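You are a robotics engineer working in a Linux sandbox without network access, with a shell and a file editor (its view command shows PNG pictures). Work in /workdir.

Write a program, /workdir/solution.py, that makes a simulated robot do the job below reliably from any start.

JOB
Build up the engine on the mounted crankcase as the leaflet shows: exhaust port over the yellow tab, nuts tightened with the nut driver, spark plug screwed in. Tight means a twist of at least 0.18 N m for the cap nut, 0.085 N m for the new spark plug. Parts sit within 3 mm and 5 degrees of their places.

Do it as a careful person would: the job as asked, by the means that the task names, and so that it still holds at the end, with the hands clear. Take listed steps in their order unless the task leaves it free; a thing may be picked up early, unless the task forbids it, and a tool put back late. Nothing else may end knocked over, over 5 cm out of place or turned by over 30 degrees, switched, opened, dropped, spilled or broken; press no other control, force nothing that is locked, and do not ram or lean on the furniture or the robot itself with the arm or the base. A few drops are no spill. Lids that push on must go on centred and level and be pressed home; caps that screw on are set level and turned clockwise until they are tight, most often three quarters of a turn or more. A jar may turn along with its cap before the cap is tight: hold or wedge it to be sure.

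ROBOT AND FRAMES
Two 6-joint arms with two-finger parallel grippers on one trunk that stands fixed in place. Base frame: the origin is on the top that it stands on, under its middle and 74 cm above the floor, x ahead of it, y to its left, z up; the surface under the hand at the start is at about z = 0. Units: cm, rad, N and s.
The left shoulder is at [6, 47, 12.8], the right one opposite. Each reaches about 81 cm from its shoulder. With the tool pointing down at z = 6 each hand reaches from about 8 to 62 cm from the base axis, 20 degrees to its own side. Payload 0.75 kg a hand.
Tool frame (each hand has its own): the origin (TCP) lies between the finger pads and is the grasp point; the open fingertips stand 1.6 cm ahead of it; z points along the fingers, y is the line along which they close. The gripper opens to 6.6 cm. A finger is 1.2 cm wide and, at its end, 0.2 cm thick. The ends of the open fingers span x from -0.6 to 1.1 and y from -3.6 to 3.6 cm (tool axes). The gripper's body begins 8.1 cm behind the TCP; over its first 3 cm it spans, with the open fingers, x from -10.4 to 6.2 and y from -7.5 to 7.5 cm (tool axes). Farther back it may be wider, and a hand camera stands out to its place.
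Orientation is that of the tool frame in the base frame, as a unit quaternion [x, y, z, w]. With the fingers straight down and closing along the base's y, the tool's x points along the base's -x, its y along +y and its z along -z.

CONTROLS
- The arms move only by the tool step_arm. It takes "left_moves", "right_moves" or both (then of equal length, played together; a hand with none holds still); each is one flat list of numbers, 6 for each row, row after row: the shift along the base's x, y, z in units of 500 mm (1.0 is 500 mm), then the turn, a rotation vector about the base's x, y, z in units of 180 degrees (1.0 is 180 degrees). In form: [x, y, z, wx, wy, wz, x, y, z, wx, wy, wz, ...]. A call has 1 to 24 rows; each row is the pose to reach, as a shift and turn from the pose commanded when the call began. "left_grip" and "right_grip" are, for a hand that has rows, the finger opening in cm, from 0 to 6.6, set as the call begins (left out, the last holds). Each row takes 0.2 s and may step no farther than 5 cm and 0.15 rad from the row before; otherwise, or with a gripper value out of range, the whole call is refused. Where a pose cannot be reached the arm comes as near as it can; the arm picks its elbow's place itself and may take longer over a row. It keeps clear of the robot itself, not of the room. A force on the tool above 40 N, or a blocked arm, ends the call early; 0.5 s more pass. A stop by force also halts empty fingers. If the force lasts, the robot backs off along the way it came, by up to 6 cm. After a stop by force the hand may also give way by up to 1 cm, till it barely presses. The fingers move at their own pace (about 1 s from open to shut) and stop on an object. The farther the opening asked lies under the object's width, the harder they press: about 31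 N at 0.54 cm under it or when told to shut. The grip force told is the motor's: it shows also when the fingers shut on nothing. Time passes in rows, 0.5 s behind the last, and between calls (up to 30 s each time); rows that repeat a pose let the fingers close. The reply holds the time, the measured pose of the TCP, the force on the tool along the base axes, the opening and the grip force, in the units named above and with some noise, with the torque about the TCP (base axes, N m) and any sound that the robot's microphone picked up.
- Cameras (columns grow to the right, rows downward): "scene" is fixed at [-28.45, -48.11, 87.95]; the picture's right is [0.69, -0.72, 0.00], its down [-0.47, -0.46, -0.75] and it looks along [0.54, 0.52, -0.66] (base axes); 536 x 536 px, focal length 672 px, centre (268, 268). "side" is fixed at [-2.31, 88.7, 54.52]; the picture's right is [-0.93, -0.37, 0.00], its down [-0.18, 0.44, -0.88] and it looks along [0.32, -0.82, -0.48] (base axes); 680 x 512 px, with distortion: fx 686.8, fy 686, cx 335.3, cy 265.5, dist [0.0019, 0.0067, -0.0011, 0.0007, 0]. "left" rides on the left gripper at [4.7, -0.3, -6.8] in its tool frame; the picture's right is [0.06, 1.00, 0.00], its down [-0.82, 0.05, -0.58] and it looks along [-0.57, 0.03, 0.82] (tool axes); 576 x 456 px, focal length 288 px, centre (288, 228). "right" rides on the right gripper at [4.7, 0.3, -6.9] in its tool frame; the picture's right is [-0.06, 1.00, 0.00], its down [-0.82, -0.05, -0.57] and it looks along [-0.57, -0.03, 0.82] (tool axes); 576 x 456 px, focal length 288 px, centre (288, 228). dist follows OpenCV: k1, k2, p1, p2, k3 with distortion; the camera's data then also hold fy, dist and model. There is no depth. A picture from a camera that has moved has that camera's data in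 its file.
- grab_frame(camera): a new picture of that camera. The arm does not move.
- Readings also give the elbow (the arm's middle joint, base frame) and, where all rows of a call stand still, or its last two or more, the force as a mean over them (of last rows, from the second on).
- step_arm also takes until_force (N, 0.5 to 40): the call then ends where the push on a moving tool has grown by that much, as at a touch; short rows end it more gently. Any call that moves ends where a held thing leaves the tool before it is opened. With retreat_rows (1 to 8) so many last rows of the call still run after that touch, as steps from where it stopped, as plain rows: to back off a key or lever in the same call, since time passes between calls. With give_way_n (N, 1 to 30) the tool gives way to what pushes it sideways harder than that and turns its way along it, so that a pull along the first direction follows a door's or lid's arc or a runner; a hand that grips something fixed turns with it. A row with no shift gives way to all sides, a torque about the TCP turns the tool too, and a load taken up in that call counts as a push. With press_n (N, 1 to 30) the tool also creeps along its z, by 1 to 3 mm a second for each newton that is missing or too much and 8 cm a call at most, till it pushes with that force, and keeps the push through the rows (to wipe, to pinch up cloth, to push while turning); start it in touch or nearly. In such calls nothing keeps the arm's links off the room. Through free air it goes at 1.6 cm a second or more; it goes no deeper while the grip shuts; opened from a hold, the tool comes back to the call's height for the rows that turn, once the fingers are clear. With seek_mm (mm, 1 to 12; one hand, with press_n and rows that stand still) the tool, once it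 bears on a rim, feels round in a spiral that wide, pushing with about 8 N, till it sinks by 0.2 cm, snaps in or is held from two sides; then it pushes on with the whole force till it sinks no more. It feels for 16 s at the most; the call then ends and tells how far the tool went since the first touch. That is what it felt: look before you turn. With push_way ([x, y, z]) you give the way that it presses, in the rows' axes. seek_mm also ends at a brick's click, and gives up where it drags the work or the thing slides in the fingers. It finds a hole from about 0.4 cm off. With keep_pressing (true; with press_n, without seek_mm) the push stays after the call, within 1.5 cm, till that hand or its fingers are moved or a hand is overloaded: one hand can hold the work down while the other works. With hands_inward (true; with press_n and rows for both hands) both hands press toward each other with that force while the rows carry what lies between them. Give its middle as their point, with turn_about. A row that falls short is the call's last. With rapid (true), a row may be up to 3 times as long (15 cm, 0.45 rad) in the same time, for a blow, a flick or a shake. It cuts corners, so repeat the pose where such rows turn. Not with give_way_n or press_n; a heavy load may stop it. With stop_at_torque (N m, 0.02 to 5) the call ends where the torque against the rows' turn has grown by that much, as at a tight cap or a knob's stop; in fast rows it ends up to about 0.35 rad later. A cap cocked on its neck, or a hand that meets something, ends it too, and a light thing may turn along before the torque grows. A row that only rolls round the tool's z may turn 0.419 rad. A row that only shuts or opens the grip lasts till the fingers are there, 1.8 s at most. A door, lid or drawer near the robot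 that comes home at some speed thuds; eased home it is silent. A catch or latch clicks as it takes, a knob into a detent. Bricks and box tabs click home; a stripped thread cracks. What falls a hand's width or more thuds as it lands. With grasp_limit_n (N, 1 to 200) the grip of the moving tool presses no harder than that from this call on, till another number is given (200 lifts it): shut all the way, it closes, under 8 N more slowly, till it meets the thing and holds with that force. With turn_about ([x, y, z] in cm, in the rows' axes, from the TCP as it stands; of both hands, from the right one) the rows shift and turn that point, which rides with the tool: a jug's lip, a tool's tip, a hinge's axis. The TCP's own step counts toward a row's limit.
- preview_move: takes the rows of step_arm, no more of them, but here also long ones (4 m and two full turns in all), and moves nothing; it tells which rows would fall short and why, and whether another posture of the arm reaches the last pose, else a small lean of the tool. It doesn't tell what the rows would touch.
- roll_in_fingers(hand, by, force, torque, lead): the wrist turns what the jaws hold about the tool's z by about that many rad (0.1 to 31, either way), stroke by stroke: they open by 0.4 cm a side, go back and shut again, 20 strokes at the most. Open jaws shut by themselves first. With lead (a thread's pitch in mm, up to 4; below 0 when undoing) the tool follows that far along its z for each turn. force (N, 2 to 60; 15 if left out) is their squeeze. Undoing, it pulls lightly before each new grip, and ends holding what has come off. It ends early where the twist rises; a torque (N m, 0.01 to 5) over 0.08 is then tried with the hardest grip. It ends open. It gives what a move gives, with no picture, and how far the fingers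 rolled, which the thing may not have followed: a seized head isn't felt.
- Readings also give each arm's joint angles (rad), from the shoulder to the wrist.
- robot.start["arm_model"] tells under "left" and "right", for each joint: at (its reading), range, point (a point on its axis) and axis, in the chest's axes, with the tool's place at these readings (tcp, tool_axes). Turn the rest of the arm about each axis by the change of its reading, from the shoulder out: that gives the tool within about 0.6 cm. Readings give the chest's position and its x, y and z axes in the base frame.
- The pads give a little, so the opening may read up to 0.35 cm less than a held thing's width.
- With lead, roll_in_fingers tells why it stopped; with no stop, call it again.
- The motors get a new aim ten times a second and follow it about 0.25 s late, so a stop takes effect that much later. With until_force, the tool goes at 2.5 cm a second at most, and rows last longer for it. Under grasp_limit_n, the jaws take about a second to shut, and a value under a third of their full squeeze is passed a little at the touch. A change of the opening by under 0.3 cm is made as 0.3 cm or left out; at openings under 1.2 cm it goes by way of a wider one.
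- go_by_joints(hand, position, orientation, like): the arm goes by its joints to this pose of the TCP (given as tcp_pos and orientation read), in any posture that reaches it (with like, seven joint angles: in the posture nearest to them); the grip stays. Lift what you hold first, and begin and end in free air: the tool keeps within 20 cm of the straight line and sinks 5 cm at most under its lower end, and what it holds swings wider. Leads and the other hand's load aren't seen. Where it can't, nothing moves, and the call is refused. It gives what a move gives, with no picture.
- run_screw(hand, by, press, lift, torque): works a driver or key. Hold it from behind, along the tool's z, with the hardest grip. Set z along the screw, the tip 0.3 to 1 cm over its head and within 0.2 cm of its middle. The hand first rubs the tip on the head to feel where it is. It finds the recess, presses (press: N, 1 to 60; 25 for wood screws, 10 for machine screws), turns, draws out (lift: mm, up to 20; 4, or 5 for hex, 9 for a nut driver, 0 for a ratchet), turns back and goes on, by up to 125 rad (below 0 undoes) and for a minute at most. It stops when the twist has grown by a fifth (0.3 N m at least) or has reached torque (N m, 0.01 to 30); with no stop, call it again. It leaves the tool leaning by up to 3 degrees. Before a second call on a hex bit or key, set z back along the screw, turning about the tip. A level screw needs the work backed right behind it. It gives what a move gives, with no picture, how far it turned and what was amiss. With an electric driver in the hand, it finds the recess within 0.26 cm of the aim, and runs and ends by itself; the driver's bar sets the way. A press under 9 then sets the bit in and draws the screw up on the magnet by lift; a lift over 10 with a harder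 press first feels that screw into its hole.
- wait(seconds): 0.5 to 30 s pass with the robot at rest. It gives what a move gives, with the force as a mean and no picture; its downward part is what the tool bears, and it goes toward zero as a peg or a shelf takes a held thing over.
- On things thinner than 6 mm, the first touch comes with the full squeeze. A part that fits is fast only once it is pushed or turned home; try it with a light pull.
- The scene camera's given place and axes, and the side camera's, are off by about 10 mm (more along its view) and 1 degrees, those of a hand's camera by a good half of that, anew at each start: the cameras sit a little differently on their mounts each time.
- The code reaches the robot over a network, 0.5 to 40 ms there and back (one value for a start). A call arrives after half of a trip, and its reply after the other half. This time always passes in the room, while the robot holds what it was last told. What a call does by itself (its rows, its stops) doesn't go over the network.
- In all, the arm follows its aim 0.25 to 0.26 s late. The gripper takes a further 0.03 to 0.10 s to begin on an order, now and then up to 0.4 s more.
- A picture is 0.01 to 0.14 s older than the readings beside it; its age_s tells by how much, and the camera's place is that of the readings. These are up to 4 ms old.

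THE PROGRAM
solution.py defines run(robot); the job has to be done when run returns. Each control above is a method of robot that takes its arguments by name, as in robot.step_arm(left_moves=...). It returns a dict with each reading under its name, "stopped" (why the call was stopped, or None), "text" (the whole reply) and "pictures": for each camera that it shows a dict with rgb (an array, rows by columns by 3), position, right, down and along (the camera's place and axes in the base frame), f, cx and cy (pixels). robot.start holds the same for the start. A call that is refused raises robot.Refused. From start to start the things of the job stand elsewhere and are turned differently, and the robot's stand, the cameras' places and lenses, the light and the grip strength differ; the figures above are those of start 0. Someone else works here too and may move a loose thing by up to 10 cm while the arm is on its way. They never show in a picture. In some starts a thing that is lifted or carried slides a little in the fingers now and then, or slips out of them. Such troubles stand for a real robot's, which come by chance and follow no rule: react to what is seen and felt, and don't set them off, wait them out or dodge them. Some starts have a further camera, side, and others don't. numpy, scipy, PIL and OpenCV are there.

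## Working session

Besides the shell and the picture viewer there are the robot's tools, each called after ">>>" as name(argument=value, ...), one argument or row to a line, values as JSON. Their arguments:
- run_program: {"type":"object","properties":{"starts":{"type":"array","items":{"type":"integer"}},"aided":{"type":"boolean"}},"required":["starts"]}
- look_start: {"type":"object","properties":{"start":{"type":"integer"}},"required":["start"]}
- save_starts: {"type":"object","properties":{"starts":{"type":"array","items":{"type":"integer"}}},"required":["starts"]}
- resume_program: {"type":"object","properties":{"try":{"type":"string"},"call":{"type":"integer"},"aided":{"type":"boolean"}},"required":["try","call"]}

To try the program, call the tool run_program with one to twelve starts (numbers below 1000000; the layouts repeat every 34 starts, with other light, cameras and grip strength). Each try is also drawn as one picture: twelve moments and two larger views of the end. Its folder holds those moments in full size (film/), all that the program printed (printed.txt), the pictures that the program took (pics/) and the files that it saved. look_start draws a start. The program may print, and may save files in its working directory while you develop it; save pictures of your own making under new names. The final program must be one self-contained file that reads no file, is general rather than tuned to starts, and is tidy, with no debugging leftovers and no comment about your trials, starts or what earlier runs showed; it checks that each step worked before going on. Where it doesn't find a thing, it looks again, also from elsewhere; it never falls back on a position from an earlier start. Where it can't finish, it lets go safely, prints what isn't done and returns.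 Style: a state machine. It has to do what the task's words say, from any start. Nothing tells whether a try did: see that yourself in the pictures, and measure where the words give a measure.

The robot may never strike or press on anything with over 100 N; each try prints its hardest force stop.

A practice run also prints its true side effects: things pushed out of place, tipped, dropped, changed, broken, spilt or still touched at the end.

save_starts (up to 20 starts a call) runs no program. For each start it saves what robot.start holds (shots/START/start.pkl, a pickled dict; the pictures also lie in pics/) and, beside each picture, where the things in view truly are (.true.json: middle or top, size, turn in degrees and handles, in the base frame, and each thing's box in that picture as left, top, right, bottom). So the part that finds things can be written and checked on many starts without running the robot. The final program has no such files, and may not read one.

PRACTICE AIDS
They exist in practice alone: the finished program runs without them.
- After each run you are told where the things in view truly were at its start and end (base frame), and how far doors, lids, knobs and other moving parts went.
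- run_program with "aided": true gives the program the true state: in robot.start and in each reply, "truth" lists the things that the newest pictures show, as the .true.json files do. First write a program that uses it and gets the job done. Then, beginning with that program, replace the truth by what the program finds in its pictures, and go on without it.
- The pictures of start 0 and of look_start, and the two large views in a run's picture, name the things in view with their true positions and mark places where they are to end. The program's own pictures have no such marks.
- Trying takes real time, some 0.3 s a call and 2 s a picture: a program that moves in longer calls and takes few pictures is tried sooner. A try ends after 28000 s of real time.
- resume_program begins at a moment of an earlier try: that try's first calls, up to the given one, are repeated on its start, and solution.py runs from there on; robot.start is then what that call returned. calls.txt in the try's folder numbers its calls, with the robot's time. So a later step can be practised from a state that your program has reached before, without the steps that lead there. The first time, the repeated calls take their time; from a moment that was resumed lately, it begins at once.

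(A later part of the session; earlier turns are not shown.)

```bash
cd /workdir; cat src/g_find.py src/h_plan.py src/i_scene.py
```

```text
# ----------------------------------------------------------------------------- finding things

TABLE = vec(-8, -62), vec(72, 56)


class Chart:
    """A part of the table from above, as the views show it at a height."""

    def __init__(self, views, low, high, cell):
        self.views, self.low, self.cell, self.known = views, np.array(low, float), cell, {}
        self.size = tuple(int(n) for n in (high - self.low) / cell)

    def around(self, point, radius):
        return Chart(self.views, point[:2] - radius, point[:2] + radius, self.cell)

    def place(self, column, row):
        return self.low + self.cell * vec(column, row)

    def covers(self, point):
        return bool(np.all(point[:2] > self.low) and np.all(point[:2] < self.place(*self.size)))

    def warp(self, view, image, z):
        plane = np.array([[self.cell, 0, self.low[0]], [0, self.cell, self.low[1]], [0, 0, z]]) - np.outer(view.camera.p, Z)
        return cv2.warpPerspective(image, LENS @ view.camera.R.T @ plane, self.size, flags=cv2.WARP_INVERSE_MAP | cv2.INTER_LINEAR)

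    def edges(self, z):
        """The edges on which the views agree, each as the cosine and sine of twice its normal's angle."""
        if z not in self.known:
            total, weights = np.zeros((2, *self.size[::-1]), np.float32), 0.25
            for view in self.views:
                weight = self.warp(view, view.weight(), z)
                if weight.any():
                    image = self.warp(view, np.sqrt(view.rgb, dtype=np.float32), z)
                    gx, gy = cv2.Sobel(image, -1, 1, 0), cv2.Sobel(image, -1, 0, 1)
                    xx, yy, xy = (cv2.transform(a * b, np.ones((1, 3))) for a, b in ((gx, gx), (gy, gy), (gx, gy)))
                    total += np.array([xx - yy, 2 * xy]) * (weight / (xx + yy + 30))
                    weights = weights + weight
            self.known[z] = total / weights
        return self.known[z]

    def search(self, shape, rest, period, count=6):
        """The poses that best explain the edges, for a shape that rests as given but is shifted and turned."""
        points, tangents = shape.outline(rest.local(300 * Z))
        level = abs(tangents @ rest.R[2]) < 0.35
        points, tangents = rest(points[level]), tangents[level] @ rest.R.T
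        radius = norm(points[:, :2]).max()
        coarse = max(1, int(radius ** 0.7 / 11 / self.cell + 0.5))
        cell, half = self.cell * coarse, int(radius / self.cell / coarse) + 2
        levels = np.round(points[:, 2] / cell / 3) * cell * 3
        layers = [(levels == z, [cv2.blur(layer, (coarse + 1 | 1,) * 2)[::coarse, ::coarse] for layer in self.edges(round(z, 2))])
                  for z in np.unique(levels) if (levels == z).mean() > 0.04]
        yaws = np.linspace(0, period, int(period * radius / cell / 1.8) + 2)[:-1]
        best, best_yaw = -1, 0
        for yaw in yaws:
            spots = np.round((points @ turn(yaw * Z).T)[:, 1::-1] / cell).astype(int) + half
            angles, score = 2 * (np.arctan2(tangents[:, 1], tangents[:, 0]) + yaw), 0
            for chosen, layer in layers:
                for image, part in zip(layer, (-np.cos(angles), -np.sin(angles))):
                    kernel = np.zeros((2 * half + 1,) * 2, np.float32)
                    np.add.at(kernel, tuple(spots[chosen].T), part[chosen] / len(points))
                    score = score + cv2.filter2D(image, -1, kernel, borderType=cv2.BORDER_CONSTANT)
            best, best_yaw = np.maximum(best, score), np.where(score > best, yaw, best_yaw)
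        return [(best[row, column], upright(np.r_[self.place(column * coarse, row * coarse), 0], best_yaw[row, column]) @ rest)
                for row, column in peaks(best, 0.4 * radius / cell, count)]


def smooth(image, sigma):
    return cv2.GaussianBlur(image, (0, 0), sigma)


def peaks(score, apart, count):
    """Rows and columns of the highest local maxima."""
    rows, columns = np.nonzero((score == ndimage.maximum_filter(score, 2 * int(apart) + 3)) & (score > 0))
    order = np.argsort(-score[rows, columns])[:count]
    return list(zip(rows[order], columns[order]))


# ----------------------------------------------------------------------------- keeping clear

HAND_BODY = np.concatenate([box_points((-2.6, -7.5, -10.2), (2.6, 7.5, -8.1)), box_points((3, -1.2, -9), (6.3, 1.2, -6.9)),
                            box_points((-10.4, -2.5, -14), (-3.5, 2.5, -10.3), 2.6),
                            box_points((-3.5, -3.3, -22), (3.5, 3.3, -10), 4)])
FINGER_SECTIONS = [(0, 0.85, 0.11), (0.5, 0.95, 0.35), (1.1, 1.06, 0.62), (2, 1.24, 1.05), (3, 1.45, 1.5),
                   (4.2, 2.0, 2.1), (5.6, 2.6, 3.0), (7.5, 1.8, 3.0)]
FORCED = 30.0  # the cost of a pose that is possible, but leaves no margin
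JOINT_LEVERS = vec(50, 50, 38, 20, 20, 12)
ROBOT_BOXES = [(Pose(), (-5, -5, 0), (5, 5, 4.8)), (Pose(), (-4, -3.6, 0), (3.6, 3.6, 11)),
               (Pose((0, 0, 8), turn(-0.38 * Y)), (-2.4, -2.2, 0), (2.4, 2.2, 70))] \
    + [box for y in (-47, 47) for box in ((Pose((6, y, 0)), (-10.5, -10.5, 0), (10.5, 10.5, 1.5)),
                                          (Pose((6, y, 0)), (-6.5, -6.5, 0), (6.5, 6.5, 16)))]


def finger_points(width):
    return np.array([(x, side * (width / 2 + y), TIP_Z - back) for back, top, thick in FINGER_SECTIONS
                     for x in np.linspace(-0.16 - 0.36 * min(back, 6), top, 3) for y in (0.1 * back, thick) for side in (-1, 1)])


class Room:
    """The obstacles at one moment, as boxes."""

    def __init__(self, boxes):
        self.R = np.array([pose.R for pose, _, _ in boxes])
        self.centre = np.array([pose(np.add(low, high) / 2) for pose, low, high in boxes])
        self.half = np.array([np.subtract(high, low) / 2 for _, low, high in boxes])

    def distance(self, points):
        """From each point to the nearest box; below zero inside."""
        beyond = abs((points - self.centre[:, None]) @ self.R) - self.half[:, None]
        return (norm(np.maximum(beyond, 0)) + np.minimum(beyond.max(-1), 0)).min(0)

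    def gaps(self, arm, tool, width):
        """How clear the fingers are, and how clear the hand's body and the forearm."""
        elbow, wrist, _ = arm.links(arm.joints_for(tool))
        body = tool(HAND_BODY)
        return (self.distance(tool(finger_points(width))).min(),
                min(self.distance(body).min(), body[:, 2].min(), self.distance(np.linspace(wrist, elbow, 8)[:6]).min() - 4))

    def clearance(self, arm, tool, width, load=None):
        points = tool(finger_points(width) if load is None else np.r_[finger_points(width), load])
        return min(self.gaps(arm, tool, width)[1], self.distance(points).min(), points[:, 2].min())


def strain(arm, tool):
    """Zero in an easy posture, growing toward the joints' limits, and infinite beyond their leeway."""
    spare = arm.to_spare(tool)
    if np.any(spare < -LEEWAY):
        return np.inf
    return float((np.maximum(1 - spare / 0.35, 0) ** 2 + np.maximum(1 - spare / 0.12, 0)).sum() + FORCED * (spare.min() < 0))


def over(arm, tool, height):
    """The pose above that of an empty hand, pitched as far as the arm needs to get there."""
    best = (-np.inf, None)
    for pitch, way in itertools.product(range(0, 49, 4), (-1, 1)):
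        pose = tool.raised(height) @ pivot(way * pitch * DEG)
        best = max(best, (arm.to_spare(pose).min(), pose), key=lambda item: item[0])
        if best[0] > 0.1 or height == 0:
            break
    return best[1]


def shaft(arm, tool, start, end, gap=0.55):
    """The poses of an empty hand on its way from one height above a pose to another."""
    return [over(arm, tool, height) for height in np.linspace(start, end, 2 + int(abs(end - start) / gap))[1:]]


def arm_boxes(arm):
    """An arm as an obstacle for the other one."""
    elbow, wrist, _ = arm.links(arm.q)
    boxes = [(arm.tool, (-3, -7.5, -10.5), (6.5, 7.5, -6.5)), (arm.tool, (-10.5, -3.5, -23), (3.5, 3.5, -10)),
             (arm.tool, (-2.5, -5.5, -7), (2.5, 5.5, TIP_Z))]
    for start, end in ((arm.shoulder, elbow), (elbow, wrist)):
        boxes.append((Pose(start, axes_along(end - start)), (-4.5, -4.5, -4), (4.5, 4.5, norm(end - start) + 3)))
    return boxes


def route(arm, room, goal, width, load, margin):
    """Joint angles to pass through on a clear way to the goal, or None: a lazily checked road map with random stops."""
    ends, chance = [arm.tool, goal], np.random.default_rng(round(10 * margin))
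    tight = [min(margin, 0.8 * room.clearance(arm, end, width, load) - 0.05) for end in ends]

    def clear(q):
        tool = arm.tool_at(q)
        need = min([margin] + [gap + 0.2 * norm(end.to(tool) * (1, 1, 1, 8, 8, 8)) for gap, end in zip(tight, ends)])
        return room.clearance(arm, tool, width, load) >= need

    def passable(a, b):
        count = 2 + int(abs(b - a) @ JOINT_LEVERS / 2.5)
        return all(clear(a + (b - a) * k / count) for k in chance.permutation(np.arange(1, count)))

    nodes, known = [arm.q, arm.joints_for(goal)], {}
    fresh = [arm.joints_for(end.moved(far * way)) for end in ends for way in (Z, -end.R[:, 2]) for far in (3, 6, 10, 15, 21)]
    for _ in range(4):
        nodes += [q for q in fresh if np.all(q > JOINT_LOW) and np.all(q < JOINT_HIGH) and clear(q)]
        lengths = norm((np.array(nodes)[:, None] - nodes) * JOINT_LEVERS) + 6
        for _ in range(150):
            for pair, good in known.items():
                if not good:
                    lengths[pair] = lengths[pair[::-1]] = 0
            before = csgraph.dijkstra(lengths, indices=1, return_predecessors=True)[1]
            if before[0] < 0:
                break
            way = [0]
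            while way[-1] != 1:
                way.append(before[way[-1]])
            for pair in zip(way, way[1:]):
                if pair not in known:
                    known[pair] = passable(nodes[pair[0]], nodes[pair[1]])
                if not known[pair]:
                    break
            else:
                return [nodes[k] for k in way[1:]]
        fresh = [nodes[0] + chance.uniform(-0.2, 1.2, 6) * (nodes[1] - nodes[0])
                 + chance.normal((0, -0.25, -0.1, 0, 0, 0), (0.2, 0.25, 0.3, 0.3, 0.3, 0.3)) for _ in range(25)]
    return None


# ----------------------------------------------------------------------------- where everything is


class Scene:
    """The things on the table, and how to find them in views."""

    def __init__(self):
        self.crankcase, self.leaflet = make_crankcase(), make_leaflet()
        self.rest, self.board = make_board("gasket rest", 8.5, 4, 0.6), make_board("peg board", 8.5, 5, 1.6)
        self.stand = make_board("driver stand", 3.6, 3.6, STAND_TOP, [ring(1.09, STAND_TOP)])
        self.gaskets = [make_gasket("base gasket", 2.14, GREEN), make_gasket("head gasket", 2.04, BROWN)]
        self.barrel, self.head, self.plug, self.driver = make_barrel(), make_head(), make_plug(), make_driver()
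        self.nuts = [make_nut(k + 1) for k in range(4)]
        self.supports = [self.crankcase, self.board, self.rest, self.stand]
        self.things = [*self.supports, self.leaflet, *self.gaskets, self.barrel, self.head, self.driver, self.plug, *self.nuts]
        self.dismissed = []

    def bulk(self, *ignored):
        return ROBOT_BOXES + [item for thing in self.things if thing not in ignored for item in thing.bulk()]

    def level(self, thing, point):
        """How high the thing's underside is if its middle is at a point."""
        for support in self.supports:
            if support.pose is not None and thing not in self.supports:
                _, low, high = support.boxes[0]
                if np.all(abs(support.pose.local(np.r_[point[:2], 0])[:2]) < high[:2]):
                    held = {(self.rest, gasket): REST_TOP for gasket in self.gaskets} | {(self.stand, self.driver): STAND_FLOOR}
                    return held.get((support, thing), high[2])
        return 0.0

    def tint(self, thing, pose, views):
        """How well the colours in the views bear out a pose."""
        total = 0.0
        for point, colour in thing.tints:
            seen = [view.colours(pose([point]))[0] @ colour for view in views if view.shows(view.project(pose(point)))
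                    and (thing is not self.barrel or not thing.shape.hides(np.array([point]), pose.local(view.camera.p))[0])]
            total += np.median(seen) if seen else np.nan
        return float(np.clip(np.nan_to_num(total), -1, 1))

    def locate(self, thing, chart, count=3):
        """The best fit of a thing anywhere on a chart."""
        grid = [chart.place(column, row) for column in range(0, chart.size[0], 10) for row in range(0, chart.size[1], 10)]
        reach = max(2 * chart.cell, thing.radius / 25) * FOCAL / min(view.camera.p[2] for view in chart.views)
        best = (-np.inf, None)
        for rest, level in itertools.product(thing.rests, {self.level(thing, point) for point in grid}):
            rest = (Pose(-rest(thing.centre) * (1, 1, 0)) @ rest).raised(level)
            period = 2 * np.pi / (thing.turns if abs(rest.R[2, 2]) > 0.9 else 1)
            for _, guess in chart.search(thing.shape, rest, period, count):
                if abs(self.level(thing, guess(thing.centre)) - level) > 0.1:
                    continue
                fit = fit_outline(chart.views, thing.shape, guess, vec(0.3, 0.3, 0.05, 0.003, 0.003, 0.05), (reach + 1, reach / 2 + 2, 2))
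                for k in range(round(2 * np.pi / period)):
                    pose = fit.pose @ upright((0, 0, 0), k * period)
                    score = fit.trust + 0.4 * self.tint(thing, pose, chart.views)
                    best = max(best, (score, Fit(pose, fit.share, fit.count)), key=lambda item: item[0])
        trace("located", thing.name, best[0], best[1] and best[1].share)
        return best[1]

    def oddness(self, view, ignored):
        """How much each pixel stands out from the bare top that it should show, and where that can be told."""
        labels = np.ones((ROWS, COLUMNS), np.uint8)
        for k, support in enumerate(self.supports):
            for pose, low, high in support.bulk()[:1]:
                view.paint(labels, pose(box_points(low, high, 6)), 0)
                view.paint(labels, pose(square(*high)), k + 2)
        tops = [support.boxes[0][1] for support in self.supports]
        for pose, low, high in self.bulk(*ignored):
            if not any(low is top for top in tops):
                view.paint(labels, pose(box_points(low, high, 6)), 0)
        image = np.log(view.rgb + np.float32(12))
        odd, usable = np.zeros((2, ROWS, COLUMNS), np.float32)
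        for label in np.unique(labels[labels > 0]):
            region = cv2.erode((labels == label) * view.free, np.ones((5, 5))).astype(np.float32)
            plain = region * (table_mask(view.rgb) if label == 1 else 1)
            fair = plain
            for _ in range(3):
                difference = image - smooth(image * plain[..., None], 14) / (smooth(plain, 14)[..., None] + 1e-4)
                light = difference.mean(-1)
                here = np.minimum(np.hypot(norm(difference - light[..., None]) / 0.16, np.maximum(light, 0) / 0.5), 1)
                plain = fair * (1.05 - here)
            odd, usable = odd + region * here, usable + region
        return odd, usable * view.weight()

    def leads(self, chart, sought, size):
        """Places on the chart where something small lies that is not accounted for, the likeliest first."""
        maps = [self.oddness(view, sought) for view in chart.views]
        found = []
        for level in (0.0, PLATE_TOP, self.board.boxes[0].high[2]):
            odd = sum(chart.warp(view, value * weight, level + 1.15) for view, (value, weight) in zip(chart.views, maps))
            seen = sum(chart.warp(view, weight, level + 1.15) for view, (_, weight) in zip(chart.views, maps))
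            middle, around = (smooth(odd, sigma / chart.cell) / (smooth(seen, sigma / chart.cell) + 0.15) for sigma in (size, 2.5))
            score = middle - around
            found += [(score[row, column], np.r_[chart.place(column, row), level]) for row, column in peaks(score, 0.7 / chart.cell, 40)
                      if self.level(sought[0], chart.place(column, row)) == level]
        places = []
        for score, place in sorted(found, key=lambda item: -item[0]):
            if score > 0.2 and all(norm((place - other)[:2]) > 1.2 for other in places + self.dismissed):
                places.append(place)
                trace("lead", score, place)
        return places

    def follow_supports(self, chart):
        """Notes if a loose support that was on the chart has been moved."""
        for support in self.supports[1:]:
            fit = self.locate(support, chart) if chart.covers(support.pose.p) else None
            if fit and fit.share > 0.6 and fit.count > 25 and norm(fit.pose.p - support.pose.p) > 0.7:
                trace("moved", support.name, fit.pose.p - support.pose.p, fit.share, fit.count)
                support.pose = fit.pose

    def candidates(self, thing, chart):
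        """Poses on a chart at which a lost thing may be, the likeliest first."""
        self.follow_supports(chart)
        if thing.small:
            centred = Pose(-thing.centre) if thing is self.plug else Pose()
            return [upright(place) @ centred for place in self.leads(chart, [thing], 0.7 if thing is self.plug else 0.28)[:5]]
        fit = self.locate(thing, chart)
        return [fit.pose] if fit else []

    def find_all(self, views):
        """Finds the things on the table. The small ones are placed only roughly."""
        chart = Chart(views, *TABLE, 0.14)
        for thing in [*self.supports, self.leaflet, *self.gaskets, self.barrel, self.head, self.driver]:
            home = self.rest if thing in self.gaskets else self.stand if thing is self.driver else None
            fit = self.locate(thing, chart.around(home.pose.p, home.radius + 2) if home else chart)
            if fit is None or fit.share < 0.3:
                raise Trouble("the %s is not to be seen" % thing.name)
            thing.pose = fit.pose
        if self.leaflet.pose.local(0 * Z)[1] > 0:
            self.leaflet.pose = self.leaflet.pose @ upright(0 * Z, np.pi)
        fits = [self.locate(self.plug, chart.around(place, 5)) for place in self.leads(chart, [self.plug], 0.7)[:2]]
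        self.plug.pose = max(filter(None, fits), key=lambda fit: fit.share, default=Fit(None, 0, 0)).pose
        for nut, place in zip(self.nuts, self.leads(chart, self.nuts, 0.28)):
            nut.pose = upright(place)

    def rim(self, thing, pose):
        """The height of the studs, the nut or the stand that a thing is on or in."""
        for base, radius, rim in ((self.crankcase, 3.6, STUD_TOP + NUT * (thing is self.driver)), (self.stand, 1.5, STAND_TOP)):
            if norm(base.pose.local(pose.p)[:2]) < radius:
                return rim
        return 0.0

    def lift_for(self, thing, pose):
        """How far a thing has to be lifted straight up from a pose to be free."""
        return max(self.level(thing, pose(thing.centre)) + HOVER, self.rim(thing, pose) + 1.2) - pose(thing.points)[:, 2].min()

    def rise_over(self, thing, tool):
        """How far a hand at a thing has to rise for its fingertips to be level with the top of it and its place."""
        return max(thing.pose(thing.points)[:, 2].max(), self.rim(thing, thing.pose)) - tool(finger_points(0))[:, 2].min()


def hollow_end(pose, views):
    """Above zero if a cap nut's hole is where its pose has it, below if it is at the other end, None if no end shows."""
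    signs = []
    for z, outward in ((0.02, -1), (NUT - 0.2, 1)):
        darkness = [np.median(view.colours(pose(ring(0.55, z, 12))).mean(1)) - np.median(view.colours(pose(ring(0.17, z, 12))).mean(1))
                    for view in views if outward * unit(view.camera.p - pose(z * Z)) @ pose.R[:, 2] > 0.35]
        if darkness:
            signs.append(outward * (0.34 - max(darkness)))
    trace("hollow", signs)
    return sum(signs) if signs else None
```

```bash
cd /workdir; cat src/j_plan.py src/k_cell.py
```

```text
# ----------------------------------------------------------------------------- choosing a hand and a grasp

Plan = collections.namedtuple("Plan", "cost arm grasp seat")
HOVER = 2.0


class Place:
    """Where a thing is to go: poses on a base, which it enters from above over a depth, some with a twist.

    entry is the method of the hands that gets the thing in.
    """

    def __init__(self, base, poses, depth=0.0, entry=None, twist=0.0):
        self.base, self.poses, self.depth, self.entry, self.twist = base, poses, depth, entry, twist

    def seats(self):
        return [(self.base.pose if self.base else Pose()) @ pose for pose in self.poses]


def seats_round(point, count):
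    return [upright(point, k * 2 * np.pi / count) for k in range(count)]


class Planner:
    """Weighs the ways to take a thing and to put it down among the other things."""

    def __init__(self, scene, arms, thing):
        self.arms, self.thing, self.known = arms, thing, {}
        self.things, self.room = Room(scene.bulk(thing)), Room(scene.bulk(thing) + [box(200, 200, -9, 0)])

    def effort(self, arm, poses, width, touch=0.0):
        """How awkward some poses of the hand are; infinite if it can't take one of them."""
        cost = max(strain(arm, pose) for pose in poses)
        if cost < np.inf and np.all(abs(np.diff([arm.joints_for(pose) for pose in poses], axis=0)) < 1.2):
            fingers, body = np.min([self.room.gaps(arm, pose, width) for pose in poses], 0)
            spare = min(fingers + touch - 0.02, (body - 0.5) / 2)
            if spare > -0.2:
                return cost + max(0, 1 - fingers / 0.35) + 2 * max(0, 1 - body / 2.5) + FORCED * (spare < 0)
        return np.inf

    def way_out(self, arm, tool, pose):
        """Poses of the empty hand on its way up from the thing."""
        rise = max(pose(self.thing.points)[:, 2].max() - tool(TIP)[2], 0)
        return [over(arm, tool, height) for height in (1, rise / 2 + 1, rise + HOVER)]

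    def taking(self, arm, grasp, pose, lift):
        tool = pose @ grasp.tool
        if tool.R[2, 2] > -0.45 or not arm.reaches(tool):
            return np.inf
        poses = [tool.raised(lift), tool] + self.way_out(arm, tool, pose)
        return grasp.cost + 3 * (1 + tool.R[2, 2]) + self.effort(arm, poses, self.thing.opening(grasp))

    def putting(self, arm, grasp, place, seat):
        """The cost of setting the thing on a seat with a grasp."""
        tool = seat @ grasp.tool
        if tool.R[2, 2] > -0.1 or abs(tool.R[2, 1]) > 0.3:
            return np.inf
        key = (arm.side, *np.round(np.r_[tool.p, tool.R.ravel()], 2))
            poses = [tool.raised(place.depth + HOVER), tool.raised(place.depth), tool]
            poses += [about(seat.p, -share * place.twist) @ tool for share in (0.5, 1) if place.twist]
            self.known[key] = np.inf
            if all(arm.reaches(pose, -LEEWAY) for pose in poses):
                effort = self.effort(arm, poses + self.way_out(arm, poses[-1], seat), self.thing.opening(grasp), touch=0.15)
                blind = max(0, -tool.R[2, 0] - 0.2)
                self.known[key] = effort + 2 * (1 + tool.R[2, 2]) + 2 * blind

    def best_seat(self, arm, grasp, place):
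        return min(((self.putting(arm, grasp, place, seat), seat) for seat in place.seats()), key=lambda item: item[0])

    def transfer(self, pose, place, lift, good=0.0):
        """The best plan for one hand to take the thing from a pose to a place, or None."""
        options = [(grasp.cost + 3 * (1 + (pose.R @ grasp.tool.R)[2, 2]), grasp) for grasp in self.thing.grasps()]
        best = Plan(FORCED, None, None, None)
        for (least, grasp), arm in itertools.product(sorted(options, key=lambda item: item[0]), self.arms):
            if max(least, good) < best.cost and any((seat.R @ grasp.tool.R)[2, 2] < -0.1 for seat in place.seats()):
                cost = self.taking(arm, grasp, pose, lift)
                if cost < best.cost:
                    more, seat = self.best_seat(arm, grasp, place)
                    best = min(best, Plan(cost + more, arm, grasp, seat), key=lambda plan: plan.cost)
        return best if best.arm else None

    def free_places(self, near, rests):
        """Clear places on the table, for each of the ways to rest, with a seat for each heading."""
        spots = np.array([(x, y, 0.0) for x in range(12, 48, 3) for y in range(-36, 37, 3)])
        spots = spots[(self.things.distance(spots) > self.thing.radius + 4.5) & (norm(spots - near * (1, 1, 0)) > 3)]
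        for spot in sorted(spots, key=lambda spot: norm(spot - near) + abs(spot[1]) / 2)[:21:10]:
            for rest in rests:
                centred = Pose(-rest(self.thing.centre) * (1, 1, 0)) @ rest
                yield [seat @ centred for seat in seats_round(spot, 8)]

    def stop_at(self, seats):
        """A place on the table with these seats, and with those that look the same."""
        return Place(None, [seat @ spin for seat in seats for spin in seats_round(0 * Z, self.thing.turns)])

    def relay(self, pose, place, lift):
        """A plan that takes the thing to a spot on the table, if possible one from which it can go on to the place."""
        first = None
        for seats in self.free_places(pose.p, self.thing.rests):
            plan = self.transfer(pose, self.stop_at(seats), lift, 3.0)
            first = first or plan
            if plan:
                onward = [(plan.cost, seat) for seat in seats for plan in [self.transfer(seat, place, HOVER, 3.0)] if plan]
                for _, seat in sorted(onward, key=lambda item: item[0]):
                    plan = self.transfer(pose, self.stop_at([seat]), lift)
                    if plan:
                        return plan
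        return first

    def strokes(self, pose):
        """The hand and the grasp that turn the thing farthest where it stands: (arm, first tool pose, angle, grasp)."""
        height, depths, widths = self.thing.grip[:3]
        best = (-np.inf,)
        for arm, pitch in itertools.product(self.arms, (0, -15, -30, -45, -60)):
            grasp = Grasp(hand_at(height * Z, 0, pitch * DEG) @ Pose(depths[0] * Z), widths[0], 0)
            run, last = [], None
            for yaw in np.arange(720, 0, -10) * DEG:
                tool = upright(pose.p, yaw) @ grasp.tool
                q = arm.joints_for(tool)
                if not arm.reaches(tool, 0.07) or self.effort(arm, [tool], self.thing.opening(grasp)) >= FORCED:
                    run = []
                    continue
                run, last = (run if run and abs(q - last).max() < 0.6 else []) + [tool], q
                merit = (len(run) - 1) * 10 + pitch
                if merit > best[0]:
                    best = (merit, arm, run[0], (len(run) - 1) * 10 * DEG, grasp)
        return best[1:]


# ----------------------------------------------------------------------------- moving about and looking

# Poses of the left hand that together show its half of the table: x, y, z, yaw, pitch and lean.
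SURVEY = [(37, 44, 30, 90, -5, 0), (29, 17, 30, 80, 25, 0), (17, 22, 30, 40, 25, 0), (28, 33, 30, -30, -5, -15),
          (30, 36, 30, -90, 25, 15), (16, 13, 30, 160, -5, 0), (38, 16, 30, 180, 25, 15), (35, 25, 30, 180, 25, 0)]
ANY_PITCH, ANY_TURN = (15, 0, 28, -12, -25), (0, 20, -20, 45, -45, 90, -90, 135, -135, 180)


class Hold:
    """A thing in a hand: its pose in the tool's frame, and the tool's axes that were level and upright when it was taken."""

    def __init__(self, arm, thing):
        self.arm, self.thing, self.width, self.origin = arm, thing, arm.width, thing.pose
        self.pose = arm.tool.inv() @ thing.pose
        self.pose.p[1] -= self.pose(thing.centre)[1]
        up = unit(arm.tool.R[2] * (1, 0, 1))
        self.axes, self.pads = np.c_[np.cross(Y, up), Y, up], self.pose(thing.grip.height * Z)

    @property
    def grasp(self):
        return Grasp(self.pose.inv(), self.width, 0)

    @property
    def where(self):
        return self.arm.tool @ self.pose

    def tool_for(self, seat, height):
        """The hand's pose that has the thing at a height over a seat."""
        return seat.raised(height) @ self.pose.inv()

    def guesses(self):
        """Poses that the thing may have slid or swung to in the fingers."""
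        thing, pose, (along, _, up) = self.thing, self.pose, self.axes.T
        guesses = [pose.moved(shift * along) for shift in (0.2, -0.2)] + [pose @ upright(0 * Z, SIXTH / 2)] * (thing.turns == 6)
        if not thing.small:
            guesses += [pose.moved(-drop * up) for drop in np.arange(-1.2, 2 * thing.centre[2] - pose.local(self.pads)[2], 0.3)]
        angles = np.outer(np.arange(8, 41 if thing.small else 65, 8), (DEG, -DEG)).ravel()
        return guesses + [Pose(self.pads, turn(angle * Y)) @ Pose(-self.pads) @ pose for angle in angles]

    def measure(self, view):
        """Fits the thing's pose to a view of this hand's camera."""
        thing, before = self.thing, self.pose

        def fit_from(guess, reaches=(6, 4, 2.5, 2) if thing.small else (16, 12, 8, 6, 4, 2.5, 2)):
            return fit_outline([view], thing.shape, view.tool @ guess, thing.grip.play, reaches, view.tool.R @ self.axes)

        for _ in range(3):
            near = max(fit_from(self.pose, (4, 2.5, 2)), fit_from(self.pose), key=lambda fit: fit.merit)
            far = max(map(fit_from, self.guesses()), key=lambda fit: fit.merit) if thing.small or near.share < 0.8 else near
            best = far if far.merit > (1.15 if thing.small else 1.06) * near.merit else near
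            if best.share > 0.3:
                self.pose = view.tool.inv() @ best.pose
            if best is near or thing.small or not 0.3 < best.share < 0.6:
                break
        trace("in hand", before.to(self.pose)[:3], before.to(self.pose)[3:] / DEG, best.share, best.count, self.arm.width)
        return best


class Lookout:
    """Moves the hands among the things, and finds the things with the hands' cameras."""

    def __init__(self, robot):
        self.arms = [Arm(robot, "left"), Arm(robot, "right")]
        self.scene, self.hold, self.around = Scene(), None, None
        self.views, self.finger_views = [], []
        self.engine_error = {}

    def other(self, arm):
        return self.arms[arm.side == "left"]

    def park(self, arm):
        goal = Pose((30, -50 * arm.sign, 32), pointing_down(0))
        if norm(arm.tool.p - goal.p) > 5:
            self.travel(arm, goal)

    def travel(self, arm, goal, grip=None):
        """Takes a hand, with what it holds, to a pose on a clear way."""
        if goal.p[1] * arm.sign > -32:
            self.park(self.other(arm))
        carried = [self.hold.thing] if self.hold else []
        load = self.hold.pose(self.hold.thing.points) if self.hold and self.hold.arm is arm else None
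        room = Room(self.scene.bulk(*carried) + arm_boxes(self.other(arm)))
        for margin in (2.5, 1.8, 1.2, 0.8, 0.5):
            way = route(arm, room, goal, max(arm.width, grip or 0), load, margin)
            if way:
                trace("   route", margin, len(way)) if margin < 2.5 else None
                for q in way:
                    arm.swing(arm.tool_at(q), grip, margin / 2.5)
                return
        raise Trouble("the %s arm has no clear way" % arm.side)

    def sweep(self, shift=0.0):
        """Views of the whole table from high above, by one hand after the other."""
        views = []
        for arm in self.arms:
            self.park(arm)
        for arm in self.arms:
            mirror = -arm.sign
            for k, (x, y, z, yaw, pitch, lean) in enumerate(SURVEY):
                tilt = pointing_down(mirror * (yaw + 4 * shift) * DEG, pitch * DEG, mirror * lean * DEG)
                arm.swing(Pose((x, mirror * (y + shift), z), tilt), OPEN)
                views.append(arm.look())
                if k == 0 and len(self.finger_views) < 2:
                    arm.set_grip(2.0)
                    self.finger_views.append(arm.look())
                    arm.set_grip(OPEN)
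            arm.swing(Pose((30, 50 * mirror, 32), pointing_down(0)))
        return views

    def viewpoint(self, arm, point, yaw, distance, pitches=ANY_PITCH, turns=ANY_TURN):
        """A clear pose from which the arm's camera sees the point, with the hand as near to the yaw as may be."""
        room = Room(self.scene.bulk())
        for farther, aside, pitch in itertools.product((0, 4, 9), turns, pitches):
            R, eye = pointing_down(yaw + aside * DEG, pitch * DEG), arm.camera_on_tool()
            tool = Pose(point - R @ eye((distance + farther) * unit(vec(0, -0.3, 1))), R)
            sight = np.linspace(point, tool(eye.p), 24)
            inside = room.distance(sight) < 0
            if strain(arm, tool) < 0.5 and room.clearance(arm, tool, OPEN) > 1.5 and not inside[np.argmin(inside):].any():
                return tool
        return None

    def look_at(self, point, distance, asides=(0,), yaw=None, **options):
        """Views of a point by the nearer hand, turned aside from a yaw or from the way that it reaches out."""
        for arm in sorted(self.arms, key=lambda arm: norm(arm.shoulder - point)):
            ahead, views = np.arctan2(*(point - arm.shoulder)[1::-1]) if yaw is None else yaw, []
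            for aside in asides:
                tool = self.viewpoint(arm, point, ahead + aside * DEG, distance, **options)
                if tool is not None:
                    self.travel(arm, tool, OPEN)
                    views.append(arm.look())
            if views:
                return views
        return []

    def survey(self):
        """Calibrates the arms and finds the things."""
        for arm in self.arms:
            arm.anchor()
        self.views += self.sweep(len(self.views) / 8)
        calibrate(self.arms, self.views, self.finger_views)
        self.scene.find_all(self.views)

    def measure_crankcase(self):
        """Takes close views of the studs from all round, and notes how each arm is off there."""
        crankcase, close = self.scene.crankcase, []
        point = crankcase.pose((0, 0, 14.5))
        for arm in self.arms:
            outward = np.arctan2(*(point - arm.shoulder)[1::-1])
            for aside, pitches in ((0, (-10, -25)), (60, (10, -10, -25)), (120, (25, 35)), (-60, (-10, -25)), (-120, (25, 35))):
                tool = self.viewpoint(arm, point, outward + aside * DEG, 15, pitches, np.sign(aside) * vec(0, -15, -30))
                if tool is not None:
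                    self.travel(arm, tool, OPEN)
                    close.append(arm.look())
        calibrate(self.arms, self.views + close, self.finger_views)
        fit = fit_outline(close, crankcase.shape, crankcase.pose, vec(1, 1, 0.1, 0.002, 0.002, 0.1), (10, 8, 6, 4, 3, 2))
        trace("crank", fit.pose.p, fit.pose.yaw / DEG, fit.share, len(close))
        if fit.share < 0.35:
            raise Trouble("the studs are not to be seen")
        crankcase.pose = fit.pose
        for arm in self.arms:
            own = [view for view in close if view.arm is arm] or close
            seen = fit_outline(own, crankcase.shape, fit.pose, vec(0.2, 0.2, 0.2, 0.003, 0.003, 0.02), (3, 2, 2)).pose
            self.engine_error[arm.side] = seen @ fit.pose.inv()
            trace("crank", arm.side, fit.pose.to(seen)[:3])

    def confirm(self, thing, views, shift=0.3, rise=0.05, tilt=0.01):
        """Refits a thing near its known pose. Returns whether the views show it there."""
        guesses = [thing.pose] + [thing.pose.moved(0.7 * shift * way) for way in (X, Y, -X, -Y)]
        reaches = (5, 3, 2) if thing.small else (10, 7, 4, 2.5, 2)
        fit = max((fit_outline(views, thing.shape, guess, vec(shift, shift, rise, tilt, tilt, 0.1), reaches) for guess in guesses),
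                  key=lambda fit: fit.merit)
        tint = self.scene.tint(thing, fit.pose, views)
        trace("confirm", thing.name, fit.share, fit.count, "tint", tint, thing.pose.to(fit.pose)[:3], thing.pose.to(fit.pose)[3:] / DEG)
        if fit.share < 0.42 or fit.count < 15 or (thing in self.scene.gaskets and tint < 0.15):
            return False
        thing.pose = fit.pose
        return True

    def inspect(self, thing):
        """Looks closely at where a thing should be, and measures how it lies. Returns whether it is there."""
        point = thing.pose(thing.centre)
        if not thing.small:
            views = self.look_at(point, 11 + thing.radius, pitches=(-25, -15, -35) if thing is self.scene.driver else ANY_PITCH)
            return bool(views) and self.confirm(thing, views, 0.6, 0.1)
        views = self.look_at(point, 12, (0, 90))
        if not views or point[2] > DECK:
            return bool(views) and self.confirm(thing, views, 0.2, 0.3)
        fit = self.scene.locate(thing, Chart(views, point[:2] - thing.radius - 1.2, point[:2] + thing.radius + 1.2, 0.05), 2)
        if fit is None or fit.trust < 0.3:
            return False
        for nut in self.scene.nuts:
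            if nut.pose is not None and norm(nut.pose(nut.centre) - fit.pose(thing.centre)) < 1:
                nut.pose = None
        thing.pose = fit.pose
        return thing is self.scene.plug or self.tell_ends(thing, views)

    def tell_ends(self, nut, views):
        """Finds out at which end a cap nut is open."""
        axis = nut.pose.R[:, 2]
        if abs(axis[2]) < 0.7:
            for way in (axis, -axis):
                views = views + self.look_at(nut.pose(nut.centre), 12, yaw=np.arctan2(way[1], way[0]),
                                             pitches=(-20, -10, -30), turns=(0, 20, -20, 35, -35))
        hollow = hollow_end(nut.pose, views)
        if hollow is None:
            return False
        if hollow < 0:
            nut.pose = nut.pose @ Pose(NUT * Z, turn(np.pi * Y))
        return self.confirm(nut, views, 0.15)

    def search(self, thing):
        """Looks for a thing round its last place, then all over the table."""
        for near in ([] if thing.pose is None else [thing.pose(thing.centre) * (1, 1, 0)]) + [None]:
            if near is None:
                chart = Chart(self.sweep(3.0), *TABLE, 0.14)
            else:
                chart = Chart(self.look_at(near, 24, (0, 100, -100)), near[:2] - 15, near[:2] + 15, 0.12)
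            for pose in self.scene.candidates(thing, chart) if chart.views else []:
                thing.pose = pose
                if self.inspect(thing):
                    return
                self.scene.dismissed.append(pose(thing.centre))
            thing.pose = None
        self.scene.dismissed = []
        raise Trouble("the %s is nowhere to be seen" % thing.name)
```

```bash
cd /workdir; cat src/l_hands.py
```

```text
# ----------------------------------------------------------------------------- handling things

STUD_END = Shape(turned((0.345, NUT_SEAT - STUD_TOP), (0.335, 0)), gap=0.08)
SIXTH, MOST_TURNS, WRIST_FRICTION = np.pi / 3, 9, 0.1
# Where to try for a hole: at the aim, then on two rings round it.
PECKS = [0 * X] + [radius * turn((k + shift) * SIXTH * Z) @ X for radius, shift in ((0.2, 0), (0.36, 0.5)) for k in (0, 3, 1, 4, 2, 5)]


class Strokes:
    """A hand at the plug, or at the driver that stands on a nut. Angles count clockwise from where strokes begin."""

    def __init__(self, arm, first, span, grasp, thing):
        self.arm, self.first, self.span, self.grasp = arm, first, span, grasp
        self.opening, self.origin = thing.opening(grasp), first @ grasp.tool.inv()
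        self.pace = 0.4 if first.R[2, 2] < -0.99 else 0.22

    def hand(self, angle):
        return about(self.origin.p, -angle) @ self.first

    def angle_of(self, pose):
        return wrap(self.origin.yaw - pose.yaw - self.span / 2) + self.span / 2

    @property
    def held(self):
        return self.arm.tool @ self.grasp.tool.inv()

    @property
    def angle(self):
        return self.angle_of(self.held)

    def turn_to(self, angle, pace, **options):
        return self.arm.twist(self.hand(self.angle), self.origin.p, angle - self.angle, pace, **options)

    def go_to(self, angle):
        """Opens the fingers and takes them round the thing."""
        if self.turn_to(angle, self.pace, grip=self.opening, wait=2):
            raise Trouble("the %s hand was stopped between two strokes" % self.arm.side)

    def stroke(self, torque):
        """Turns the thing with a light grip. Returns whether the torque has ended the stroke."""
        stopped = self.turn_to(self.span, self.pace, grip=0, wait=3, grasp_limit_n=12, stop_at_torque=torque)
        trace("stroke", self.angle / DEG, self.hand(self.angle).to(self.arm.tool)[:3], self.arm.width, self.arm.torque, self.arm.force)
        if abs(self.arm.width - self.grasp.width) > 0.5:
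            raise Trouble("the fingers lost what they were turning")
        return bool(stopped)

    def tighten(self, torque):
        """Grips anew and hard, and turns by small steps. Returns whether the torque has been reached."""
        arm, begin = self.arm, self.angle
        begin -= SIXTH * (begin > max(self.span - 30 * DEG, SIXTH))
        arm.set_grip(self.opening)
        arm.anchor()
        self.turn_to(begin, 0.14)
        arm.lower(self.hand(begin), TIP, 0.08)
        arm.set_grip(0, 200)
        for angle in begin + np.arange(2, 31, 2) * DEG:
            if arm.follow([arm.joints_for(self.hand(angle))], rest=1):
                raise Trouble("the %s hand was stopped as it tightened" % arm.side)
            trace("tighten", (angle - begin) / DEG, "lag", (angle - self.angle) / DEG, "M", arm.torque, arm.width, arm.force)
            if arm.torque > torque:
                arm.glide(self.hand(self.angle - 1.5 * DEG))
                return True
        return False


class Hands(Lookout):
    """Takes things, puts them in their places, and screws them home."""

    def planner(self, thing):
        return Planner(self.scene, self.arms, thing)

    # taking and letting go

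    def hover_over(self, arm, thing, tool, opening):
        """Brings the open hand over a thing, and measures the thing from there."""
        self.travel(arm, over(arm, tool, self.scene.rise_over(thing, tool) + HOVER), opening)
        if not self.confirm(thing, [arm.look()], tilt=0.02):
            raise Trouble("the %s is not where it was" % thing.name)

    def reach_round(self, arm, thing, tool, opening):
        """Lowers the open fingers round a thing."""
        self.around = arm, thing, opening
        rise = self.scene.rise_over(thing, tool)
        heights = [rise + HOVER, rise + 0.5] + [rise / 2] * int(1.4 < rise < 5) + [0]
        for start, end in zip(heights, heights[1:]):
            *via, pose = shaft(arm, tool, start, end)
            arm.lower(pose, TIP, thing.grip.slack / 6 if end else 0.12, via)

    def let_go(self):
        """Opens the fingers that are round a thing, and raises them."""
        (arm, thing, opening), self.around, self.hold = self.around, None, None
        tool = arm.tool
        arm.set_grip(opening, 200)
        rise = self.scene.rise_over(thing, tool) + HOVER
        if rise > 0:
            *via, pose = shaft(arm, tool, 0, rise, 0.8)
            arm.lift(pose, 1.2, via)

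    def take(self, thing, arm, grasp):
        self.hover_over(arm, thing, thing.pose @ grasp.tool, thing.opening(grasp))
        self.reach_round(arm, thing, thing.pose @ grasp.tool, thing.opening(grasp))
        arm.set_grip(0, thing.grip.squeeze)
        trace("gripped", arm.width, grasp.width, arm.tool.to(thing.pose @ grasp.tool)[:3])
        if not thing.grip.widths[0] - 0.4 < arm.width < grasp.width + 0.15:
            raise Trouble("the fingers did not close on the %s as they should" % thing.name)
        self.hold = Hold(arm, thing)
        self.lift_out()

    def lift_out(self):
        """Lifts the held thing straight up till it is free."""
        hold = self.hold
        height = self.scene.lift_for(hold.thing, hold.where)
        if height > 0.2:
            hold.arm.lift(hold.arm.tool.raised(height), 0.7)
        self.check_hold()

    def still_holds(self):
        return self.hold is not None and self.hold.arm.width > self.hold.thing.grip.widths[0] - 0.45

    def check_hold(self):
        """Measures how the held thing lies in the fingers. Returns the view, with that thing masked."""
        hold, thing = self.hold, self.hold.thing
        if not self.still_holds():
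            raise Trouble("the %s slipped out of the fingers" % thing.name)
        view = hold.arm.look()
        hold.measure(view)
        view.paint(view.free, (view.tool @ hold.pose)(thing.points), 0)
        return view

    # putting

    def put(self, place):
        """Carries the held thing to a place, sets it in and lets go. Returns the arm."""
        hold, arm, thing = self.hold, self.hold.arm, self.hold.thing
        for attempt in range(4):
            planned, view = self.carry(place)
            seat = self.sight(place, planned, view)
            for height in (1.0, 0.45):
                self.poise(seat, place.depth + height, 0.05 if place.depth else 0.2)
            if place.entry(self, place, seat, attempt) if place.entry else self.slide_home(place, seat):
                thing.pose = upright(planned.p, hold.where.yaw) if place.entry and thing.turns == 6 else planned
                trace("released", seat.to(hold.where)[:3])
                self.let_go()
                return arm
            arm.lift(hold.tool_for(seat, place.depth + HOVER), 0.5)
        raise Trouble("the %s does not go into its place" % thing.name)

    def carry(self, place):
        """Brings the held thing over a seat of the place. Returns that seat, and a view from there."""
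        hold, planner, height = self.hold, self.planner(self.hold.thing), place.depth + HOVER
        for _ in range(3):
            cost, seat = planner.best_seat(hold.arm, hold.grasp, place)
            if cost == np.inf:
                break
            trace("carry", cost)
            self.travel(hold.arm, hold.tool_for(seat, height))
            view = self.check_hold()
            if planner.putting(hold.arm, hold.grasp, place, seat) < cost + 2 and norm(seat.raised(height).to(hold.where)[:3]) < 1.5:
                return seat, view
        raise Trouble("the %s can't be put in its place as it is held" % hold.thing.name)

    def sight(self, place, seat, view):
        """Where a seat is for the hand that took the view."""
        scene = self.scene
        if place.base is None:
            return seat
        if place.base is scene.stand:
            before = scene.stand.pose
            if not self.confirm(scene.stand, [view], 0.5):
                scene.follow_supports(Chart([view], before.p[:2] - 15, before.p[:2] + 15, 0.12))
                raise Trouble("the driver's stand is not where it was")
            return scene.stand.pose @ before.inv() @ seat
        error = self.engine_error[view.arm.side]
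        if seat.p[2] > NUT_SEAT - 0.3:
            fit = fit_outline([view], scene.head.shape, error @ scene.head.pose, vec(0.15, 0.15, 0.1, 0.003, 0.003, 0.02))
            trace("head", (error @ scene.head.pose).to(fit.pose)[:3], (error @ scene.head.pose).to(fit.pose)[5] / DEG, fit.share, fit.count)
            if fit.share > 0.35 and fit.count > 40:
                error = fit.pose @ scene.head.pose.inv()
        seat = error @ seat
        if self.hold.thing in scene.nuts:
            end = upright(seat.p + (STUD_TOP - place.poses[0].p[2]) * Z)
            fit = fit_outline([view], STUD_END, end, vec(0.06, 0.06, 0.01, 0, 0, 0), (3, 2, 2))
            trace("stud", end.to(fit.pose)[:3], fit.share, fit.count)
            seat = seat.moved(end.to(fit.pose)[:3] * (fit.share > 0.5))
        return seat

    def poise(self, seat, height, within=0.05):
        """Brings the held thing down to a height over its seat, and centres it."""
        self.hold.arm.lower(self.hold.tool_for(seat, height), self.hold.pose.p, within)

    def probe(self, seat, height, step=0.3, **options):
        """Pushes the held thing down toward a height over its seat. Returns by how much it stays higher."""
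        hold = self.hold
        if hold.arm.glide(hold.tool_for(seat, height), step, rest=1, **options):
            hold.arm.anchor()
        trace("probe", seat.to(hold.where)[:3], "asked", height, hold.arm.force)
        return hold.where.p[2] - seat.p[2] - height

    def slip_on(self, place, seat, attempt):
        """Sets the held thing on the studs, or into a wide hole; after two misses the hand feels round for the way in."""
        hold = self.hold
        if self.probe(seat, place.depth - 0.65) > 0.4 and attempt > 1:
            hold.arm.press(7, seek_mm=4)
            seat = seat.moved(seat.to(hold.where)[:3] * (1, 1, 0))
        if not hold.thing.small:
            self.check_hold()
        return hold.where.p[2] < seat.p[2] + place.depth - 0.3 and self.slide_home(place, seat, firmly=not hold.thing.small)

    def start_thread(self, place, seat, attempt):
        """Presses a nut lightly on its stud and turns it till it catches."""
        arm = self.hold.arm
        tool = self.hold.tool_for(seat, self.probe(seat, -0.1) - 0.48)
        if arm.glide(tool, 0.3) or arm.twist(tool, seat.p, place.twist, 0.1, rest=1):
            arm.anchor()
        trace("entered", seat.to(self.hold.where)[:3], arm.force)
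        return self.resists_pull()

    def resists_pull(self):
        """Tries with a light pull whether a thread has caught."""
        arm, low = self.hold.arm, self.hold.arm.tool
        for height, force in ((0.4, 13), (0.8, 11)):
            stopped = arm.glide(low.raised(height), 0.4, rest=1)
            trace("pulled", height, arm.tool.p[2] - low.p[2], arm.force, arm.width)
            if stopped or arm.force[2] < -force:
                break
            if arm.tool.p[2] - low.p[2] > 0.25:
                return False
        arm.anchor()
        return True

    def engage(self, place, seat, attempt):
        """Twists the driver's socket on a nut till it drops over it."""
        hold, arm = self.hold, self.hold.arm
        self.probe(seat, 0.8)
        if arm.twist(hold.tool_for(seat, 0.8), seat.p, place.twist, 0.1, 1.1, rest=1):
            arm.anchor()
        return self.stands_in(seat)

    def peck(self, place, seat, attempt):
        """Tries the driver at the stand's hole, and at points round it, till it sinks in."""
        hold, arm = self.hold, self.hold.arm
        for aside in PECKS[:7 + 6 * attempt]:
            aim = seat.moved(aside)
            if aside.any():
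                arm.glide(hold.tool_for(aim, place.depth + 0.35), 0.4, [arm.tool.raised(0.3)])
                self.poise(aim, place.depth + 0.35)
            if all(self.probe(aim, place.depth - deep) < 0.25 for deep in (0.3, 0.6, 0.9)):
                return self.slide_home(place, aim) and self.stands_in(aim)
        return False

    def stands_in(self, seat):
        """Looks whether the held driver has really got down to its seat, and has not turned in the fingers."""
        self.check_hold()
        miss = seat.to(self.hold.where)
        trace("stands in", miss[:3], miss[3:] / DEG)
        return norm(miss[:2]) < 0.6 and miss[2] < 0.55 and self.hold.where.tilt < 7 * DEG

    def slide_home(self, place, seat, firmly=False):
        """Guides the held thing down to its seat, if firmly then with a push where it sticks. Returns whether it got there."""
        hold, thin = self.hold, self.hold.thing in self.scene.gaskets
        last = max(seat.p[2] - hold.tool_for(seat, 0)(finger_points(0))[:, 2].min(), 0) if thin else -0.15
        for height in [*np.arange(place.depth - 1.8, last + 0.5, -1.3), last]:
            short = self.probe(seat, height, 0.5)
            if short > 0.3:
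                short = self.probe(seat, height, 0.5, insist=True)
            if short > 0.45 and firmly:
                hold.arm.press(8, seek_mm=3)
                short = hold.where.p[2] - seat.p[2] - height
            if short > 0.5:
                return False
            hold.arm.settle(hold.tool_for(seat, height), hold.pose.p, 0.1 if thin else 0.25, tries=2)
        return True

    # screwing

    def screw(self, thing, seat, torque):
        """Turns the plug, or the driver that stands on a nut, down to its seat and tight. Returns the arm."""
        arm, first, span, grasp = self.planner(thing).strokes(seat)
        strokes = Strokes(arm, Pose(self.engine_error[arm.side](seat.p) - seat.p) @ first, span, grasp, thing)
        rise = self.scene.rise_over(thing, first) + HOVER
        gate = min(np.linspace(0, span, 13), key=lambda angle: 0.1 * angle + max(
            strain(arm, pose) + 3 * pose.R[2, 2] for pose in shaft(arm, strokes.hand(angle), 0, rise, 2.5)))
        self.hover_over(arm, thing, strokes.hand(gate), strokes.opening)
        trace("standing", (thing.pose.p - strokes.origin.p), thing.pose.tilt / DEG, arm.side, span / DEG, np.arccos(-first.R[2, 2]) / DEG)
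        self.reach_round(arm, thing, strokes.hand(gate), strokes.opening)
        flats, turned_by = strokes.angle_of(thing.pose), 0.0
        while turned_by < MOST_TURNS * 2 * np.pi:
            begin = wrap(flats - 26 * DEG, SIXTH) + 26 * DEG
            strokes.go_to(begin)
            tight = strokes.stroke(0.6 * torque) and strokes.tighten(1.25 * torque + WRIST_FRICTION)
            flats, turned_by = strokes.angle, turned_by + strokes.angle - begin
            if tight:
                trace("tight after", turned_by / DEG)
                thing.pose = upright(seat.p, strokes.held.yaw)
                strokes.go_to(gate)
                self.let_go()
                return arm
        raise Trouble("the %s does not get tight" % thing.name)
```

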